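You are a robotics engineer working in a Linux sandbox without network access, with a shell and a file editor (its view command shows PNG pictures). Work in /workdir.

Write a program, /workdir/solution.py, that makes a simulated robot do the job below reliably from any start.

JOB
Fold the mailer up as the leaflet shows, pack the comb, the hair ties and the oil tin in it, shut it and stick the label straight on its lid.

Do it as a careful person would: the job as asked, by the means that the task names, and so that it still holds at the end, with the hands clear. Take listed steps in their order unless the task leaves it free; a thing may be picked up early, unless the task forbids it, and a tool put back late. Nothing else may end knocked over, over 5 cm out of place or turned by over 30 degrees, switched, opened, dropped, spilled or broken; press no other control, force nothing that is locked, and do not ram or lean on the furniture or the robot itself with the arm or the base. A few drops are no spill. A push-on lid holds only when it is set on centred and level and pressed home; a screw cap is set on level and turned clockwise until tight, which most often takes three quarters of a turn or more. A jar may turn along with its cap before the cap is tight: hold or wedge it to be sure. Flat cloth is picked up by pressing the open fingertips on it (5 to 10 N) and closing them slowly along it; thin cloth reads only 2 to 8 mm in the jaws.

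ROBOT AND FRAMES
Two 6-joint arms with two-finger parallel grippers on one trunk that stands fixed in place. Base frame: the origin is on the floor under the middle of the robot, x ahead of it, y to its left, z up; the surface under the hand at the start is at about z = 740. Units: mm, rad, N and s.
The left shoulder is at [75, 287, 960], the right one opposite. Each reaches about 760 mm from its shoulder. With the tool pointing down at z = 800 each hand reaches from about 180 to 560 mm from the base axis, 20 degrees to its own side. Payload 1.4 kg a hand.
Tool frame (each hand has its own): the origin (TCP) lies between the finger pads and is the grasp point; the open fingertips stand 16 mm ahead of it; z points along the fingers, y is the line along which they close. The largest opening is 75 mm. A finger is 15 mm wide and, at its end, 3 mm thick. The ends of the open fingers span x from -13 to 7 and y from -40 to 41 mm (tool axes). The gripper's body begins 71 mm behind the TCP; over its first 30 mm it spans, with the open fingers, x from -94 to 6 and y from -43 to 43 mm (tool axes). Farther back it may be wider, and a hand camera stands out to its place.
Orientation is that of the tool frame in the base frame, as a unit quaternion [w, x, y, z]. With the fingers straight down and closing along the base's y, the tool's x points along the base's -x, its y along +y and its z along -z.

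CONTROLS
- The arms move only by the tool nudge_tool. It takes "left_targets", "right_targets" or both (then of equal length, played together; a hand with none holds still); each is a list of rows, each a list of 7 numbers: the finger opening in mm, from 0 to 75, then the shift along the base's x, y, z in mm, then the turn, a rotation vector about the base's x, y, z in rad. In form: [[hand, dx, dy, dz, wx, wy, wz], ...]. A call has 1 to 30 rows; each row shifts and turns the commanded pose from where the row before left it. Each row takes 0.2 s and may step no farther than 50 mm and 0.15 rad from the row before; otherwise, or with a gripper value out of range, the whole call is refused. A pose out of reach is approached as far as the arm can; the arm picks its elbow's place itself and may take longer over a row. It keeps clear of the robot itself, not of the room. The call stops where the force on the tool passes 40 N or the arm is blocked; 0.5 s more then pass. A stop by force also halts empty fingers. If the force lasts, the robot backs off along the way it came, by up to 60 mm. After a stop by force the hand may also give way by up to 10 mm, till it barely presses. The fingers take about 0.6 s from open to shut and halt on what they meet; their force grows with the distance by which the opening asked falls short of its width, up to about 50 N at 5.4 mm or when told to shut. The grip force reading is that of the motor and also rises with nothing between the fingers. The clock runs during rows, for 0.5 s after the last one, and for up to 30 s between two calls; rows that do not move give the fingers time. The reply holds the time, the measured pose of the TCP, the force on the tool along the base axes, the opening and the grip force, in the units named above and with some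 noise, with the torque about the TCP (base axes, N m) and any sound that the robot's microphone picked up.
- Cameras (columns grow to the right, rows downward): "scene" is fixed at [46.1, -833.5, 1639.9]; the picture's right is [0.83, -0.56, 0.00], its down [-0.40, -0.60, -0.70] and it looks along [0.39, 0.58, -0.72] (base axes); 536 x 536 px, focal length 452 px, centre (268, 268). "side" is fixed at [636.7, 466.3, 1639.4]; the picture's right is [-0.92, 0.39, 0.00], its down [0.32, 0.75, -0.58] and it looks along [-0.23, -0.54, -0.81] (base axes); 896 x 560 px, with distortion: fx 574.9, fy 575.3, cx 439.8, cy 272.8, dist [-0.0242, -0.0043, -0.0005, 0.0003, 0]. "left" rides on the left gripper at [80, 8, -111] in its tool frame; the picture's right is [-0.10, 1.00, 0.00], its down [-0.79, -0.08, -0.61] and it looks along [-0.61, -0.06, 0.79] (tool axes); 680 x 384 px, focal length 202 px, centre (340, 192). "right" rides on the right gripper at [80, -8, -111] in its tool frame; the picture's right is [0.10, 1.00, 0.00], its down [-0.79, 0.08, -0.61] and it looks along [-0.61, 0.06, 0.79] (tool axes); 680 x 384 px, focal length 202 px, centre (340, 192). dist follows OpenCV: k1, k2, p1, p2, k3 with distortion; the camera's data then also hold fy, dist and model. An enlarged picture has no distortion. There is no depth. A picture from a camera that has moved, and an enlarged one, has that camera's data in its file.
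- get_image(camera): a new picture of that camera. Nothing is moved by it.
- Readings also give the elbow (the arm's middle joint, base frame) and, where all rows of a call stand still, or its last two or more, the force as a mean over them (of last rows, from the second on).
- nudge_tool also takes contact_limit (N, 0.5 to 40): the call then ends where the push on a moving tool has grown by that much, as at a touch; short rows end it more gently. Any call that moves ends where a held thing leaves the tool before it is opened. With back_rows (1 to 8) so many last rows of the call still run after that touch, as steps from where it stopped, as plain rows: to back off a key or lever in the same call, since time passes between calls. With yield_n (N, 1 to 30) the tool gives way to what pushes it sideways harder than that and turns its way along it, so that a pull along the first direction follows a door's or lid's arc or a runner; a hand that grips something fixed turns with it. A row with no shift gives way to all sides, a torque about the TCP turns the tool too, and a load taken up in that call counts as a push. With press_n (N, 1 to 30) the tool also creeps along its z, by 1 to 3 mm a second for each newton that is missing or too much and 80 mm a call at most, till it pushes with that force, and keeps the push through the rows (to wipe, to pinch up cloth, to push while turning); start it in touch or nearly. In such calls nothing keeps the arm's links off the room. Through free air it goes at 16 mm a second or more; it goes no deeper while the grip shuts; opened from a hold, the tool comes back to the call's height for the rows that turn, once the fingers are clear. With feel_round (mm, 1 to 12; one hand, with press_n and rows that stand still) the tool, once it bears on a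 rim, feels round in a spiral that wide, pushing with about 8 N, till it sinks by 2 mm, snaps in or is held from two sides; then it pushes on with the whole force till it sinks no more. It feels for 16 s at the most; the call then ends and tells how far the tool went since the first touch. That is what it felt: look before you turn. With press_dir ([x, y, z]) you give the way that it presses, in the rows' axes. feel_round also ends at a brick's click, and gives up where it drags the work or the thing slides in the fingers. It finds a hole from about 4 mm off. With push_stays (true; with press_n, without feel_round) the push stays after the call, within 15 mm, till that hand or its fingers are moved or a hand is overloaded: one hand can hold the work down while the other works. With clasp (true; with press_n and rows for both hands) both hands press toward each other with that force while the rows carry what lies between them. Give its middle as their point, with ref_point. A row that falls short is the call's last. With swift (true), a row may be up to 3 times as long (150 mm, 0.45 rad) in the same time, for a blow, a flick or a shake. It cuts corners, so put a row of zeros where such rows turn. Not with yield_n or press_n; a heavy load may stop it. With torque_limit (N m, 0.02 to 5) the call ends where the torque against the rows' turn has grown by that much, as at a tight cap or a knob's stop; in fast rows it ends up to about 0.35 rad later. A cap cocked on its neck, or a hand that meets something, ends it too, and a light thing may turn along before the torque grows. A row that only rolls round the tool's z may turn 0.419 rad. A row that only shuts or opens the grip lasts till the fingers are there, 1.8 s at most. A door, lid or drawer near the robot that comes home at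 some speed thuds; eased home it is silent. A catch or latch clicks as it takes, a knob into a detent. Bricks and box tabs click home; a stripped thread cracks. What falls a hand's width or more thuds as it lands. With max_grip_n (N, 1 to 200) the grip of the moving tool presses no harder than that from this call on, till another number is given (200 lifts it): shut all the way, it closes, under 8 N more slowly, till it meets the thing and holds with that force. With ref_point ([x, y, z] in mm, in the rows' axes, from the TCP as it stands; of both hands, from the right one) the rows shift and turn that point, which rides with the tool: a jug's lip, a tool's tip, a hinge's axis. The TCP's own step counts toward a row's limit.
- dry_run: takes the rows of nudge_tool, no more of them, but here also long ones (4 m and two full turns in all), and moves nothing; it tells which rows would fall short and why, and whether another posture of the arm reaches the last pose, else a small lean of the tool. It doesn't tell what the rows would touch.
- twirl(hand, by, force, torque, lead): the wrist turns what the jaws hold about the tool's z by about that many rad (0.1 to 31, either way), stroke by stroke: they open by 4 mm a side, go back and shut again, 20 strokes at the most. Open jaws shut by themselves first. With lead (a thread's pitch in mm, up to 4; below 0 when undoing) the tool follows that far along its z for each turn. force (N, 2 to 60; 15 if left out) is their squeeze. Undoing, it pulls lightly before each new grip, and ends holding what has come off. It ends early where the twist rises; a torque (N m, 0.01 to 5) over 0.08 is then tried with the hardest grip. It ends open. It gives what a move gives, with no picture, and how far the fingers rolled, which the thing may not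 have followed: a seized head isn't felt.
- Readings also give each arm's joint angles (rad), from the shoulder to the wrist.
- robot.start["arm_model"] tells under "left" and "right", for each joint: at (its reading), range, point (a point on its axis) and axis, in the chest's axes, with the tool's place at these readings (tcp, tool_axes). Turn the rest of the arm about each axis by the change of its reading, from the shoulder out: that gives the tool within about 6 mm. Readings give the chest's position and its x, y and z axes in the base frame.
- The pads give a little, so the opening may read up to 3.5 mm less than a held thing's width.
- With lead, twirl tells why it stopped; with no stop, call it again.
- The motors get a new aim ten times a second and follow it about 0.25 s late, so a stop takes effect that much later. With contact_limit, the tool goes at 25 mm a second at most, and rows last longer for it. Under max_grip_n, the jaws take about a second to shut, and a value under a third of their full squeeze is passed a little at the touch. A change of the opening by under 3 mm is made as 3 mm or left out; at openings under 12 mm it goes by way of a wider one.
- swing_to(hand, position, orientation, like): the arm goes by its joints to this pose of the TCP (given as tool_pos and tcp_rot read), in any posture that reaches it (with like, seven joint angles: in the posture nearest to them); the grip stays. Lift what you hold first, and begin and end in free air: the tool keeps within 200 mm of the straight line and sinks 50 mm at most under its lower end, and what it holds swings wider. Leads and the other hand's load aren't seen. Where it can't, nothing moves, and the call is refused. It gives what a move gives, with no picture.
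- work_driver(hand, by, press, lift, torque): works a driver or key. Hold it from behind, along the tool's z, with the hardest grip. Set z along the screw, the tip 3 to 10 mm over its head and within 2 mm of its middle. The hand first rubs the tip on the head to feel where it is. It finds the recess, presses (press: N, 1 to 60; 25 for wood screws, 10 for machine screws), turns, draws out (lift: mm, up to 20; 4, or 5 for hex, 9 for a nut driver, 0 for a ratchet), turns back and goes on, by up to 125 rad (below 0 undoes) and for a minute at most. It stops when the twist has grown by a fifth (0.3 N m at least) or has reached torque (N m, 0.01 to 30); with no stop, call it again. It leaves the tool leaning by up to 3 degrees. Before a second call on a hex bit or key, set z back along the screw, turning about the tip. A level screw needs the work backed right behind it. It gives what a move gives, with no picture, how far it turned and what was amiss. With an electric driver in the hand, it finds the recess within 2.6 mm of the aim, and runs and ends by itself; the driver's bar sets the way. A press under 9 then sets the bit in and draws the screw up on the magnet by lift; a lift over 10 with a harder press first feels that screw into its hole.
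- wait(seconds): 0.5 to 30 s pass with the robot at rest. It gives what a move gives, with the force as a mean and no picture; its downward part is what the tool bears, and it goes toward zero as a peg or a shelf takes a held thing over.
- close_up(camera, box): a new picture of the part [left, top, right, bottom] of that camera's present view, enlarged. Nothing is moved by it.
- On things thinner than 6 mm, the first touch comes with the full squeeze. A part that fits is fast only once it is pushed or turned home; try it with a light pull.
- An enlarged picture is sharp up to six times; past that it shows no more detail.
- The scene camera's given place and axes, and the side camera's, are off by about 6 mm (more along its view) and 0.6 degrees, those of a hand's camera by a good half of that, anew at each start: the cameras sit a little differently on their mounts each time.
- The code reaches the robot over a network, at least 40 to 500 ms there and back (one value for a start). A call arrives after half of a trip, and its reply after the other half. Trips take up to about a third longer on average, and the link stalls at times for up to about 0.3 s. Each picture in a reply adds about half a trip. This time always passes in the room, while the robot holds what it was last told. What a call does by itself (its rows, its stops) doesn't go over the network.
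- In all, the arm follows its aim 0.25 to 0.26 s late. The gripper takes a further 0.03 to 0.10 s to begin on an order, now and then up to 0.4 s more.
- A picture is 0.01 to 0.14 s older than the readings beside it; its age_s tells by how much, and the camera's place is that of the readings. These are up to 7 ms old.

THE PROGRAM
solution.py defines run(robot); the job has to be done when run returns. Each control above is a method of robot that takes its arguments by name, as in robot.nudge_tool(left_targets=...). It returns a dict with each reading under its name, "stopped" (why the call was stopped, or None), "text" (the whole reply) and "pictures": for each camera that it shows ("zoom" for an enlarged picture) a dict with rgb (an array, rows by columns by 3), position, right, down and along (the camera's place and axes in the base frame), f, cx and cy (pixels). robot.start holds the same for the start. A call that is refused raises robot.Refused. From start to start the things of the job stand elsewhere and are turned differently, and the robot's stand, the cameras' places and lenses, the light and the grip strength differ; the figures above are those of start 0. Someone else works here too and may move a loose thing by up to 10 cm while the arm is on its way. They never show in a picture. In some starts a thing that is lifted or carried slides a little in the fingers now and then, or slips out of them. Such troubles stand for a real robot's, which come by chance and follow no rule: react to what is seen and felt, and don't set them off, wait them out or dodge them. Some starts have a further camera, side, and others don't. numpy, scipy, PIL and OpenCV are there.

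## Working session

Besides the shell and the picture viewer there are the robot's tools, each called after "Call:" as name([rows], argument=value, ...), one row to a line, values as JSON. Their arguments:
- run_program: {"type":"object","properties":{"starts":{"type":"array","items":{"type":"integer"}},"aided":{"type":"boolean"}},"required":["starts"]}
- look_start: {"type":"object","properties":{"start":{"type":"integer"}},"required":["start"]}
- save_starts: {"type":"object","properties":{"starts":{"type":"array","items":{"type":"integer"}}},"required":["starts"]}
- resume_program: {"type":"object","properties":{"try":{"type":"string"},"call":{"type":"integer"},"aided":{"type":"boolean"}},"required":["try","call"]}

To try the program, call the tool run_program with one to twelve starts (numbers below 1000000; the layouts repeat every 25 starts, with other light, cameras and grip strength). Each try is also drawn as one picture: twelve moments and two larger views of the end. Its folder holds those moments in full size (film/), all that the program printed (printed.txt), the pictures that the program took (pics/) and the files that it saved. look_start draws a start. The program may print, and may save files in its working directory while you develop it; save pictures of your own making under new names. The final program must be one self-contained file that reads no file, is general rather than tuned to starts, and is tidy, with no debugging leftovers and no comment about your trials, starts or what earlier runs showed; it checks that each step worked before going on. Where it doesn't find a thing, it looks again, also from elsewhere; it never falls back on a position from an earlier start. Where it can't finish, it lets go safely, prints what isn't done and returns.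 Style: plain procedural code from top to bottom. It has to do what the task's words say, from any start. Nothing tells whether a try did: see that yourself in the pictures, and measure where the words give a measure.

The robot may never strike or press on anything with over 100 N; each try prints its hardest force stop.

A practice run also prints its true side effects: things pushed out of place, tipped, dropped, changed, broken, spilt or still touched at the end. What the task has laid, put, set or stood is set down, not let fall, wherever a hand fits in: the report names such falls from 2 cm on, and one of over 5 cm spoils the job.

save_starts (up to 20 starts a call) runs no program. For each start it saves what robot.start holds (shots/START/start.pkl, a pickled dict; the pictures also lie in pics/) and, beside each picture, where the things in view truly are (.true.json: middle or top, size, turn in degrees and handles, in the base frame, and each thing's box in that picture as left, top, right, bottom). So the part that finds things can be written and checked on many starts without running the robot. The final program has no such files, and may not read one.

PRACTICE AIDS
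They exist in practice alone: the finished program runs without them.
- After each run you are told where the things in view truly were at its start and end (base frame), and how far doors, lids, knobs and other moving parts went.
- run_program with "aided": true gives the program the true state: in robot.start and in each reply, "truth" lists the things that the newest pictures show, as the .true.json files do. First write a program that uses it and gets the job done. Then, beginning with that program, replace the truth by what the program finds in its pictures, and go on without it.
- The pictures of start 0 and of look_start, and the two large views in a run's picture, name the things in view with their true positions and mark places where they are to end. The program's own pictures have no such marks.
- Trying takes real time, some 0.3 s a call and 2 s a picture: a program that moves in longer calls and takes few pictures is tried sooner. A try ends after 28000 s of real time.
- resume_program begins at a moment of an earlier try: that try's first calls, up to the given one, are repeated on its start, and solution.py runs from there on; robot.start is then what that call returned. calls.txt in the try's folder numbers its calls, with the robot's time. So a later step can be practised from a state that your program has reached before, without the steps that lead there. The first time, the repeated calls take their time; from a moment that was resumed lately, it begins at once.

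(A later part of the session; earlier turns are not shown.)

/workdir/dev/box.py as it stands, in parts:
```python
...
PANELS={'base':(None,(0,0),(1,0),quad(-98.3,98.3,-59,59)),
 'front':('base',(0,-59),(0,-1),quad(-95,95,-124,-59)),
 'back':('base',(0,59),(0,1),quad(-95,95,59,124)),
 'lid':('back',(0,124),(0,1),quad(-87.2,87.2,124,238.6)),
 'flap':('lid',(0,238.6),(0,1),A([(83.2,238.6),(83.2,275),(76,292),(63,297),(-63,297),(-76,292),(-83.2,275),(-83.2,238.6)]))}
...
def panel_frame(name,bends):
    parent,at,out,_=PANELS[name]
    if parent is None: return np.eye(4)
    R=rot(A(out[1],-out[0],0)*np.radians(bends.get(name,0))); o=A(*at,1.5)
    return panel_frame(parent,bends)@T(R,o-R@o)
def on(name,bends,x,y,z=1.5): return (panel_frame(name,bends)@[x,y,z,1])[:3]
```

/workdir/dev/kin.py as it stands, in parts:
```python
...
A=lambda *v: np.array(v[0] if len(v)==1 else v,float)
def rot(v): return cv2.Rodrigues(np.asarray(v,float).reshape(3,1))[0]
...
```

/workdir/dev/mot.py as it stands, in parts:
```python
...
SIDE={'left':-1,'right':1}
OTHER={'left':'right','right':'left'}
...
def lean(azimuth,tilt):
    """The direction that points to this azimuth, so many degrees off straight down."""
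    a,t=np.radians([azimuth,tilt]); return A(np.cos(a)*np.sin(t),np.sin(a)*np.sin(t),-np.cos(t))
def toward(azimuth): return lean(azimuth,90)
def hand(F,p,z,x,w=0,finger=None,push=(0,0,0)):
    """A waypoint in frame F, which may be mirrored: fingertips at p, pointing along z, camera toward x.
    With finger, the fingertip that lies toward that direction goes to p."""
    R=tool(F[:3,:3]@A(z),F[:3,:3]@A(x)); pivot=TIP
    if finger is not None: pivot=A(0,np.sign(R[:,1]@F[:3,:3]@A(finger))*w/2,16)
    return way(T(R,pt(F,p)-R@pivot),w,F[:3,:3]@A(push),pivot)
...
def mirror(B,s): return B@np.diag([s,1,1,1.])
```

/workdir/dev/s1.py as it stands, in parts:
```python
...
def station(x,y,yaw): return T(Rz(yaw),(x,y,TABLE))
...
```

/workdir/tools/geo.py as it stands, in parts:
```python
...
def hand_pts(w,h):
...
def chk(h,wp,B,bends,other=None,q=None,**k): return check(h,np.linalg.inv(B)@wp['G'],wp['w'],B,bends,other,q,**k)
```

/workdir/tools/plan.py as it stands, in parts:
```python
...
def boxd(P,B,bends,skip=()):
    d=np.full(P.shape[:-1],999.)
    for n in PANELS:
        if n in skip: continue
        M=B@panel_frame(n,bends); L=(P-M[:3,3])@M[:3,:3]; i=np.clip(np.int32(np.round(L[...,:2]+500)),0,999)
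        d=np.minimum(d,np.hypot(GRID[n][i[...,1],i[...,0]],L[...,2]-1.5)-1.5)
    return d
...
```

```bash
cd /workdir/tools; cat > t17.py <<'E'
from plan import *
import sys
h=sys.argv[2]; s=SIDE[h]; B=station(*eval(sys.argv[1])); F=mirror(B,s)
W={'front':90,'back':88}
an=chk(OTHER[h],hand(F,(-58,-59,42),lean(0,22),toward(180),0),B,W,skip=('front',))
def R_(az,t,roll): z=lean(az,t); return z,rot(z*np.radians(roll))@lean(az,t-90)
def ear(a,r=42,u=22): return on(('back ear',1),{**W,('back ear',1):a},95+r,59+u,-2.5)
up=('lid',('wing',s),'back'); skip=[n for n in PANELS if n not in up]
C=[]
AS=(-20,5,25,45,65,85,105,125,143)
for a in AS:
    res=[]
    for az in range(130,211,10):
      for t in (44,50,56,62):
        for roll in range(-75,76,15):
            z,x=R_(az,t,roll); wp=hand(F,ear(a),z,x); G=wp['G']; H=hand_pts(0,h); H=H[H[:,4]>=25]; P=H[:,:3]@G[:3,:3].T+G[:3,3]
            c=min((boxd(P,B,{**W,'back':b},skip)-H[:,3]).min() for b in (85,91))
            c2=(boxd(P,B,{**W,('back ear',s):max(a,0),('front ear',s):-10},up+(('back ear',s),))-H[:,3]).min(); c3=(P[:,2]-743-H[:,3]).min()
            n=panel_frame(('back ear',1),{**W,('back ear',1):a})[:3,2]; face=z@n
            if min(c,c2,c3)<2 or face<(-0.25 if a<10 else 0.1): continue
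            r=chk(h,wp,B,W,an['P'])
            if r['e']<1: res.append((min(c/14,c2/9,c3/9,r['jm']/18,r['arm']/35,r['plat']/40,1.3),az,t,roll,r['q'],(round(c),round(c2),round(c3),round(face,2),r['j'],r['jm'],r['arm'],r['plat'])))
    C.append(res)
gain=lambda c: A([-(1.3-x[0])**2*3 for x in c]); V=gain(C[0]); back=[]
for c0,c1 in zip(C,C[1:]):
    D=np.linalg.norm(A([x[4] for x in c1])[:,None]-A([x[4] for x in c0])[None],axis=2); M=V[None]-1.5*(D**2+0.3*D); back.append(M.argmax(1)); V=M.max(1)+gain(c1)
i=V.argmax(); idx=[i]
for b in back[::-1]: idx.append(b[idx[-1]])
for a,c,i in zip(AS,C,idx[::-1]): x=c[i]; print(a,'%.2f'%x[0],x[1:4],np.degrees(x[4]),*x[5])
E
rm /tmp/dp_*; for st in 370,-80,-75 370,-80,-88; do python3 t17.py $st left > /tmp/dp_$st.txt 2>&1 & done; wait; python3 t17.py 370,-80,-62 left > /tmp/dp_3.txt & python3 t17.py 360,135,-90 right > /tmp/dp_4.txt; wait; tail -n 12 /tmp/dp_*
```

```text
==> /tmp/dp_3.txt <==

==> /tmp/dp_370,-80,-75.txt <==
Traceback (most recent call last):
  File "/workdir/tools/t17.py", line 3, in <module>
    h=sys.argv[2]; s=SIDE[h]; B=station(*eval(sys.argv[1])); F=mirror(B,s)
                     ^^^^
NameError: name 'SIDE' is not defined

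==> /tmp/dp_370,-80,-88.txt <==
Traceback (most recent call last):
  File "/workdir/tools/t17.py", line 3, in <module>
    h=sys.argv[2]; s=SIDE[h]; B=station(*eval(sys.argv[1])); F=mirror(B,s)
                     ^^^^
NameError: name 'SIDE' is not defined

==> /tmp/dp_4.txt <==Traceback (most recent call last):
  File "/workdir/tools/t17.py", line 3, in <module>
    h=sys.argv[2]; s=SIDE[h]; B=station(*eval(sys.argv[1])); F=mirror(B,s)
                     ^^^^
NameError: name 'SIDE' is not defined
Traceback (most recent call last):
  File "/workdir/tools/t17.py", line 3, in <module>
    h=sys.argv[2]; s=SIDE[h]; B=station(*eval(sys.argv[1])); F=mirror(B,s)
                     ^^^^
NameError: name 'SIDE' is not defined
```

```bash
cd /workdir; wc -l dev/*.py tools/*.py
```

```text
     1 dev/blob.py
    20 dev/box.py
     2 dev/cal22.py
    54 dev/dbg.py
    23 dev/e1.py
    11 dev/e10.py
    11 dev/e11.py
     4 dev/e12.py
     6 dev/e13.py
    24 dev/e2.py
    20 dev/e3.py
    27 dev/e4.py
    30 dev/e5.py
    16 dev/e6.py
    22 dev/e7.py
    28 dev/e8.py
    26 dev/e9.py
    46 dev/kin.py
   198 dev/mot.py
   107 dev/mot_old.py
   185 dev/s1.py
    39 dev/vis0.py
     4 tools/blob.py
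    20 tools/col.py
     7 tools/common.py
    70 tools/geo.py
    14 tools/kp.py
    22 tools/lay.py
    30 tools/mock.py
    13 tools/mont.py
     8 tools/off.py
    42 tools/plan.py
    16 tools/reach.py
    12 tools/t1.py
    13 tools/t10.py
     8 tools/t11.py
     6 tools/t12.py
    32 tools/t13.py
     6 tools/t14.py
    21 tools/t15.py
    23 tools/t16.py
    29 tools/t17.py
     6 tools/t2.py
    17 tools/t3.py
    23 tools/t4.py
    19 tools/t5.py
    11 tools/t6.py
     8 tools/t7.py
    11 tools/t8.py
    17 tools/t9.py
    15 tools/top.py
  1423 total
```

```bash
cd /workdir; cat dev/kin.py dev/box.py dev/mot.py
```

```text
import numpy as np, cv2, pickle, time, re
from scipy.spatial.transform import Rotation as Rot
A=lambda *v: np.array(v[0] if len(v)==1 else v,float)
def rot(v): return cv2.Rodrigues(np.asarray(v,float).reshape(3,1))[0]
def rvec(R): return Rot.from_matrix(R).as_rotvec()
def qmat(q): return Rot.from_quat([q[1],q[2],q[3],q[0]]).as_matrix()
def unit(v): v=np.asarray(v,float); return v/np.linalg.norm(v)
def T(R=None,p=(0,0,0)):
    M=np.eye(4)
    if R is not None: M[:3,:3]=R
    M[:3,3]=p; return M
def Rz(deg): return rot([0,0,np.radians(deg)])
def Ry(deg): return rot([0,np.radians(deg),0])
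def Rx(deg): return rot([np.radians(deg),0,0])
DOWN=np.diag([-1.,1,-1])
J=[0,1,3,4,5,6]
def make_arm(start,h):
    m=start['arm_model'][h]; C=A(start['chest position'])
    U,_,V=np.linalg.svd(A(m['tool_axes']).T)
    arm=dict(at=A(m['at'])[J],lo=A(m['range'])[J,0],hi=A(m['range'])[J,1],pt=A(m['point'])[J]+C,ax=A([unit(m['axis'][j]) for j in J]),tool=T(U@V,A(m['tcp'])+C))
    return dict(arm,twist=twists(arm))
def fk(arm,q,full=False):
    """The tool's pose at these joint angles (or at a stack of them); with full, also the joints' places and axes."""
    M=np.eye(4); P=[];X=[]
    for i,(p,x) in enumerate(zip(arm['pt'],arm['ax'])):
        P.append(M[...,:3,:3]@p+M[...,:3,3]); X.append(M[...,:3,:3]@x)
        W=arm['twist'][i]; t=(q[...,i]-arm['at'][i])[...,None,None]
        M=M@(np.eye(4)+np.sin(t)*W+(1-np.cos(t))*(W@W))
    M=M@arm['tool']
    return (M,A(np.broadcast_arrays(*P)),A(np.broadcast_arrays(*X))) if full else M
def twists(arm):
    W=np.zeros((6,4,4))
    for i,(p,x) in enumerate(zip(arm['pt'],arm['ax'])): W[i,:3,:3]=np.cross(np.eye(3),x); W[i,:3,3]=np.cross(p,x)
    return W
def jac(arm,q):
    M,P,X=fk(arm,q,True)
    return M,np.vstack([np.cross(X,M[:3,3]-P).T,X.T])
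def ik(arm,G,q,offset=0,margin=0.03,n=40):
    q=A(q).copy(); W=A(1,1,1,200,200,200)
    for _ in range(n):
        M,Jm=jac(arm,q); e=np.r_[G[:3,3]-M[:3,3],rvec(G[:3,:3]@M[:3,:3].T)]*W
        if np.linalg.norm(e)<0.2: break
        Jw=Jm*W[:,None]; d=np.linalg.solve(Jw.T@Jw+25*np.eye(6),Jw.T@e)
        q=np.clip(q+d*min(1,0.4/np.abs(d).max()),arm['lo']+offset+margin,arm['hi']+offset-margin)
    return q,np.linalg.norm(e)
def pose(r,h): return T(qmat(r[h+'_tcp_rot']),r[h+'_tool_pos'])
EAR=A([(95,62),(146,62),(150.5,67),(150.5,106),(127,120),(95,122)])
def quad(x0,x1,y0,y1): return A([(x0,y0),(x1,y0),(x1,y1),(x0,y1)])
PANELS={'base':(None,(0,0),(1,0),quad(-98.3,98.3,-59,59)),
 'front':('base',(0,-59),(0,-1),quad(-95,95,-124,-59)),
 'back':('base',(0,59),(0,1),quad(-95,95,59,124)),
 'lid':('back',(0,124),(0,1),quad(-87.2,87.2,124,238.6)),
 'flap':('lid',(0,238.6),(0,1),A([(83.2,238.6),(83.2,275),(76,292),(63,297),(-63,297),(-76,292),(-83.2,275),(-83.2,238.6)]))}
for s in (1,-1):
    PANELS['front ear',s]=('front',(95*s,0),(s,0),EAR*(s,-1))
    PANELS['back ear',s]=('back',(95*s,0),(s,0),EAR*(s,1))
    PANELS['outer',s]=('base',(98.3*s,0),(s,0),quad(98.3*s,163.3*s,-60.5,60.5))
    PANELS['top',s]=(('outer',s),(163.3*s,0),(s,0),quad(163.3*s,170.2*s,-58,58))
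    PANELS['inner',s]=(('top',s),(170.2*s,0),(s,0),A([(170.2,-58),(234.5,-53),(234.5,53),(170.2,58)])*(s,1))
    PANELS['wing',s]=('lid',(87.2*s,0),(s,0),A([(87.2,126),(105,130),(119,139),(134,157),(144,174),(144,212),(87.2,231)])*(s,1))
def panel_frame(name,bends):
    parent,at,out,_=PANELS[name]
    if parent is None: return np.eye(4)
    R=rot(A(out[1],-out[0],0)*np.radians(bends.get(name,0))); o=A(*at,1.5)
    return panel_frame(parent,bends)@T(R,o-R@o)
def on(name,bends,x,y,z=1.5): return (panel_frame(name,bends)@[x,y,z,1])[:3]
HANDS=('left','right')
SIDE={'left':-1,'right':1}
OTHER={'left':'right','right':'left'}
TABLE=740.
TIP=A(0,0,16)
BIAS=np.radians([0.1,-0.1,-0.25,0.05,0.08,0.08])
PLAY=np.radians([0.14,0.07,0.05,0.05,0.12,0.05])
STIFF=A(80,80,80,10,10,10)*1000
ARM={}; S={}
def band(a,q):
    """Joint friction, as the angle by which each joint trails its command."""
    M,P,X=fk(a,q,True)
    mass=[(1,(P[1]+P[2])/2,1.5),(2,(P[2]+P[3])/2,1.0),(3,(P[3]+P[4])/2,0.45),(4,P[5],0.4),(5,(M@[-35,0,-100,1])[:3],0.7)]
    load=A([abs(sum(m*(X[j,1]*(p-P[j])[0]-X[j,0]*(p-P[j])[1]) for k,p,m in mass if k>=j)) for j in range(6)])*0.00981
    return np.radians(A(0.3,0.3,0.35,0.72,0.55,0.55)+A(0,0.11,0.11,0.22,0.1,0)*load)
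def setup(robot):
    S.update(robot=robot,r=robot.start,sounds=[],bends={},blocks=[])
    for h in HANDS:
        a=ARM[h]=make_arm(robot.start,h); G=pose(robot.start,h)
        a.update(cmd=G,q=a['at'].copy(),qd=a['at'].copy(),lead=np.zeros(6),extra=np.zeros(6),w=75.,sent=75.,push=np.zeros(3),pivot=TIP,lost=False,cal=np.zeros(18))
        a['cam']=np.linalg.inv(G)@cam_T(robot.start['pictures'][h])
def true_fk(h,q,cal=None):
    a=ARM[h]; c=a['cal'] if cal is None else cal; R=rot(np.radians(c[9:12])); o=a['pt'][0]
    return T(R,o-R@o+c[6:9])@fk(a,q+np.radians(c[:6]))
def true_ik(h,G,q):
    a=ARM[h]; c=a['cal']; R=rot(np.radians(c[9:12])); o=a['pt'][0]; dq=np.radians(c[:6])
    q,e=ik(a,np.linalg.inv(T(R,o-R@o+c[6:9]))@G,q+dq,dq)
    return q-dq,e
def mount(h,cal=None):
    c=ARM[h]['cal'] if cal is None else cal
    return ARM[h]['cam']@T(rot(np.radians(c[15:18])),c[12:15])
def here(h): return true_fk(h,ARM[h]['q'])
def aim(h): return true_fk(h,ARM[h]['qd'])
def pt(M,p): return np.asarray(p,float)@M[:3,:3].T+M[:3,3]
def mix(Ma,Mb,t,pivot=TIP):
    R=rot(rvec(Mb[:3,:3]@Ma[:3,:3].T)*t)@Ma[:3,:3]
    return T(R,pt(Ma,pivot)*(1-t)+pt(Mb,pivot)*t-R@pivot)
def gap(Ma,Mb): return np.linalg.norm(Ma[:3,3]-Mb[:3,3]),np.linalg.norm(rvec(Mb[:3,:3]@Ma[:3,:3].T))
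def take(r):
    S['r']=r
    for h in HANDS: ARM[h]['q']=A(r[h+'_joint angles'])[J]
    note(r) #dbg
def state(h): a=ARM[h]; return a['qd'],a['w'],a['push'],a['pivot']
def rows_to(states):
    """Rows that take the hands to these states (joints, opening, push, its point), allowing for friction and load."""
    steps={}
    for h,(q,w,push,pivot) in states.items():
        a=ARM[h]; b=band(a,q)
        a['extra']*=np.exp(-np.abs(q-a['qd'])/0.03)
        a.update(lead=np.clip(a['lead']+8*(q-a['qd'])/b,-1,1),qd=q,push=push,pivot=pivot)
        if abs(w-a['sent'])>=3 or w==a['w']: a['sent']=w
        M,P,X=fk(a,q,True); give=np.cross(X,pt(M,pivot)-P)@push/STIFF
        G=fk(a,np.clip(q+a['lead']*b+BIAS+a['extra']+give,a['lo']+0.012,a['hi']-0.012))
        steps[h]=np.r_[G[:3,3]-a['cmd'][:3,3],rvec(G[:3,:3]@a['cmd'][:3,:3].T)]; a.update(cmd=G,w=w)
    k=int(max(max(np.linalg.norm(s[:3])/49,np.linalg.norm(s[3:])/0.147) for s in steps.values()))+1
    return [{h:[float(ARM[h]['sent']),*map(float,s/k)] for h,s in steps.items()}]*k
def play(tracks,rest=2,**limits):
    """Plays the hands' tracks of states. After a jolt has stopped them, it takes them up again, twice at most."""
    count=max(map(len,tracks.values()))+rest; i=jolts=0; rows=[]
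    while i<count or rows:
        while i<count and len(rows)<30:
            rows+=[(i,row) for row in rows_to({h:t[min(i,len(t)-1)] for h,t in tracks.items()})]; i+=1
        sent,rows=rows[:30],rows[30:]
        r=S['robot'].nudge_tool(**{h+'_targets':[row[h] for _,row in sent] for h in tracks},**limits); take(r)
        short=re.search(r'out of reach[^\n]*?row (\d+)',r['text'])
        if not r['stopped'] and not short: continue
        found=short or re.search(r'row (\d+)',r['stopped']); k=min(int(found[1]),len(sent)) if found else len(sent)
        idle={h:[state(h)] for h in HANDS if h not in tracks}
        for h in HANDS if r['stopped'] else tracks:
            a=ARM[h]; G=pose(r,h)
            if not r['stopped']:
                G=a['cmd'].copy(); a['lost']=True
                for _,row in reversed(sent[k:]+rows): G=T(rot(row[h][4:]).T@G[:3,:3],G[:3,3]-row[h][1:4])
            a.update(cmd=G,qd=a['q'].copy(),lead=np.zeros(6),extra=np.zeros(6),push=np.zeros(3))
        jolts+=1
        if jolts>2 or 'contact_limit' in limits: return False
        i=sent[k-1][0]; rows=[]
        if r['stopped']: tracks={**tracks,**idle}
        else: i=min(i+1,count-1)
        for t in (0.25,0.5,0.75) if r['stopped'] else ():
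            now={h:v[min(i,len(v)-1)] for h,v in tracks.items()}
            rows+=[(i,row) for row in rows_to({h:(ARM[h]['q']+(q-ARM[h]['q'])*t,w,push*t,pivot) for h,(q,w,push,pivot) in now.items()})]
    return True
def way(G,w=None,push=(0,0,0),pivot=TIP):
    """A waypoint: tool pose, opening, force to bear with, and the tool point that travels straight."""
    return dict(G=G,w=w,push=A(push),pivot=A(pivot))
def move(speed=30,rest=2,limits={},**paths):
    """Moves the hands through their waypoints, at so many mm a row."""
    paths={h:[way(aim(h),ARM[h]['w'],ARM[h]['push'])]+(p if isinstance(p,list) else [p]) for h,p in paths.items()}
    tracks={h:[] for h in paths}; count=max(map(len,paths.values()))
    for p in paths.values(): p+=[p[-1]]*(count-len(p))
    for i in range(count-1):
        n=1
        for p in paths.values():
            a,b=p[i],p[i+1]; b=p[i+1]=dict(b,w=a['w'] if b['w'] is None else b['w'])
            far=np.linalg.norm(pt(a['G'],b['pivot'])-pt(b['G'],b['pivot']))
            n=max(n,int(np.ceil(max(far/speed,gap(a['G'],b['G'])[1]/min(0.12,speed*0.008),np.linalg.norm(a['push']-b['push'])/4))))
        for h,p in paths.items():
            a,b=p[i],p[i+1]
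            for t in np.arange(1,n+1)/n:
                q,e=true_ik(h,mix(a['G'],b['G'],t,b['pivot']),tracks[h][-1][0] if tracks[h] else ARM[h]['qd'])
                tracks[h].append((q,a['w']+(b['w']-a['w'])*t,a['push']+(b['push']-a['push'])*t,b['pivot']))
            if e>2: say('IK short',h,e,b['G'][:3,3],np.degrees(q)) #dbg
            if e>12: dump(); raise SystemExit #dbg
    return play(tracks,rest,**limits)
def solve(h,G):
    """Joint angles for a pose, elbow up, and what is left of the miss."""
    best=None
    for seed in [ARM[h]['qd']]+[A(0.7,0.7,1.3,0.8,1.57,roll) for roll in (0.7,-1.5,1.9)]:
        q,e=true_ik(h,G,seed)
        if best is None or e<best[1]: best=q,e
        if e<1: break
    return best
def resync(h):
    """After a row has fallen short, puts the commanded pose back where it is reckoned to be."""
    a=ARM[h]
    if not a['lost']: return
    G=fk(a,a['q']); x,y,z,w=Rot.from_matrix(G[:3,:3]).as_quat()
    try: take(S['robot'].swing_to(hand=h,position=G[:3,3].tolist(),orientation=[w,x,y,z],like=list(S['r'][h+'_joint angles'])))
    except S['robot'].Refused: return
    a.update(cmd=G,qd=a['q'].copy(),lead=np.zeros(6),extra=np.zeros(6),lost=False)
def spheres(h,Q,w):
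    """Balls (middle, radius) that cover hand and arm, for each row of joint angles."""
    M,P,X=fk(ARM[h],Q+np.radians(ARM[h]['cal'][:6]),True)
    parts=[(x,s*y,z,r) for s in (1,-1) for x,y,z,r in ((0,w/2,13,5),(-6,w/2+2,-2,11),(-16,w/2+4,-24,21),(-20,20,-66,28),(-68,20,-66,28))]
    parts=A(parts+[(-44,0,z,32) for z in (-105,-135,-165)]+[(20,0,-115,8),(50,0,-115,8),(82,-8*SIDE[h],-116,22)])
    C=np.einsum('nij,kj->kni',M[:,:3,:3],parts[:,:3])+M[:,:3,3]
    motor=X[4]*np.sign(((P[4]-C[12])*X[4]).sum(-1,keepdims=True))
    links=[C[12]+motor*45,C[12]+motor*62]+[P[2]+(P[3]-P[2])*k for k in np.linspace(0,1,7)]
    return np.concatenate([C,A(links)]).transpose(1,0,2),np.r_[parts[:,3],[34]*len(links)]
def room(h,Q,w):
    """How far the arm stays from the mailer, the table, the robot and the feeder, for each row of joint angles."""
    C,r=spheres(h,Q,w); o=OTHER[h]; D,s=spheres(o,ARM[o]['q'][None],ARM[o]['w'])
    d=np.minimum(C[...,2]-TABLE-15,np.hypot(np.maximum(C[...,0]-157,0),np.maximum(C[...,2]-845,0))-18)
    d=np.minimum(d,(np.linalg.norm(C[:,:,None]-D[0],axis=-1)-s).min(-1)-10)
    blocks=[(S['B']@panel_frame(n,S['bends']),(*p[3].min(0),0),(*p[3].max(0),3)) for n,p in PANELS.items()]
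    for M,lo,hi in blocks+S['blocks']:
        L=(C-M[:3,3])@M[:3,:3]; d=np.minimum(d,np.linalg.norm(L-np.clip(L,lo,hi),axis=-1))
    return (d-r).min(1)
def joint_line(points):
    steps=[int(np.ceil((np.abs(b-a)/A(.08,.08,.1,.13,.13,.14)).max()))+1 for a,b in zip(points,points[1:])]
    return np.vstack([np.linspace(a,b,n+1)[1:] for a,b,n in zip(points,points[1:],steps)])
def route(h,q1,w):
    """Joint angles that lead to q1 round all that stands in the way."""
    a=ARM[h]; q0=a['qd']; ends=room(h,A([q0,q1]),w); luck=np.random.default_rng(0)
    def cost(via):
        Q=joint_line([q0,*via,q1]); gone=np.cumsum(np.abs(np.diff(np.vstack([q0,Q]),axis=0))@A(1,1,1,.6,.6,.3))
        wanted=np.minimum(np.minimum(ends[0]+45*gone,ends[1]+45*(gone[-1]-gone))-3,30)
        return np.maximum(wanted-room(h,Q,w),0).max(),gone[-1]
    via=np.linspace(q0,q1,4)[1:3]; best=cost(via)
    for i in range(700 if best[0] else 0):
        trial=np.clip(via+luck.normal(size=(2,6))*luck.choice([.04,.12,.3])*(luck.random((2,6))<.5),a['lo']+.12,a['hi']-.12); c=cost(trial)
        if c[0]+3*c[1]<best[0]+3*best[1]: via,best=trial,c
        if i>300 and best[0]<1: break
    if i_dbg(best): say('route',h,A(best),ends) #dbg
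    return joint_line([q0,*via,q1])
def i_dbg(b): return b[0]>3 #dbg
def swing(rest=1,**goals):
    """Takes each hand in turn to a waypoint in free air."""
    for h,goal in goals.items():
        resync(h); q,e=solve(h,goal['G']); a=ARM[h]; w=a['w'] if goal['w'] is None else goal['w']
        if e>2: say('IK short',h,e,goal['G'][:3,3],np.degrees(q)) #dbg
        if e>12: dump(); raise SystemExit #dbg
        if np.abs(q-a['q']).max()<0.03 and abs(w-a['w'])<3: continue
        play({h:[(q,w,np.zeros(3),TIP) for q in route(h,q,max(w,a['w']))]},rest)
        a['lost']|=bool(gap(here(h),aim(h))[0]>8)
        if a['lost']:
            say('RESYNC',gap(here(h),aim(h))[0]) #dbg
            resync(h); move(**{h:goal})
def grip(h,w,force=200,rest=4):
    a=ARM[h]; play({h:[(a['qd'],w,a['push'],a['pivot'])]},rest,max_grip_n=force)
    return S['r'][h+'_width']
def trim(*hands,tol=1.2,tries=3):
    """Works off what friction has left between the hands and their aims."""
    for _ in range(tries):
        off=[h for h in hands if gap(here(h),aim(h))[0]>tol]
        if not off: return
        for h in off:
            a=ARM[h]; e=a['qd']-a['q']; big=np.abs(e)>np.radians([0.08,0.1,0.1,0.2,0.25,0.4])
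            a['extra']=np.where(big,np.where(e*a['lead']>0,a['extra']+0.8*e,0),a['extra']); a['lead']=np.where(big,np.sign(e),a['lead'])
        play({h:[state(h)] for h in off},2)
def tool(z,x):
    z=unit(z); x=unit(A(x)-z*(z@A(x))); return A([x,np.cross(z,x),z]).T
def lean(azimuth,tilt):
    """The direction that points to this azimuth, so many degrees off straight down."""
    a,t=np.radians([azimuth,tilt]); return A(np.cos(a)*np.sin(t),np.sin(a)*np.sin(t),-np.cos(t))
def toward(azimuth): return lean(azimuth,90)
def hand(F,p,z,x,w=0,finger=None,push=(0,0,0)):
    """A waypoint in frame F, which may be mirrored: fingertips at p, pointing along z, camera toward x.
    With finger, the fingertip that lies toward that direction goes to p."""
    R=tool(F[:3,:3]@A(z),F[:3,:3]@A(x)); pivot=TIP
    if finger is not None: pivot=A(0,np.sign(R[:,1]@F[:3,:3]@A(finger))*w/2,16)
    return way(T(R,pt(F,p)-R@pivot),w,F[:3,:3]@A(push),pivot)
def shifted(wp,by,**changes): return dict(wp,G=T(None,by)@wp['G'],**{'push':np.zeros(3),**changes})
def rise(by,speed=25,*hands):
    move(speed,0,**{h:way(T(None,(0,0,by))@aim(h)) for h in hands})
WORLD=T(None,(0,0,TABLE))
def mirror(B,s): return B@np.diag([s,1,1,1.])
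```

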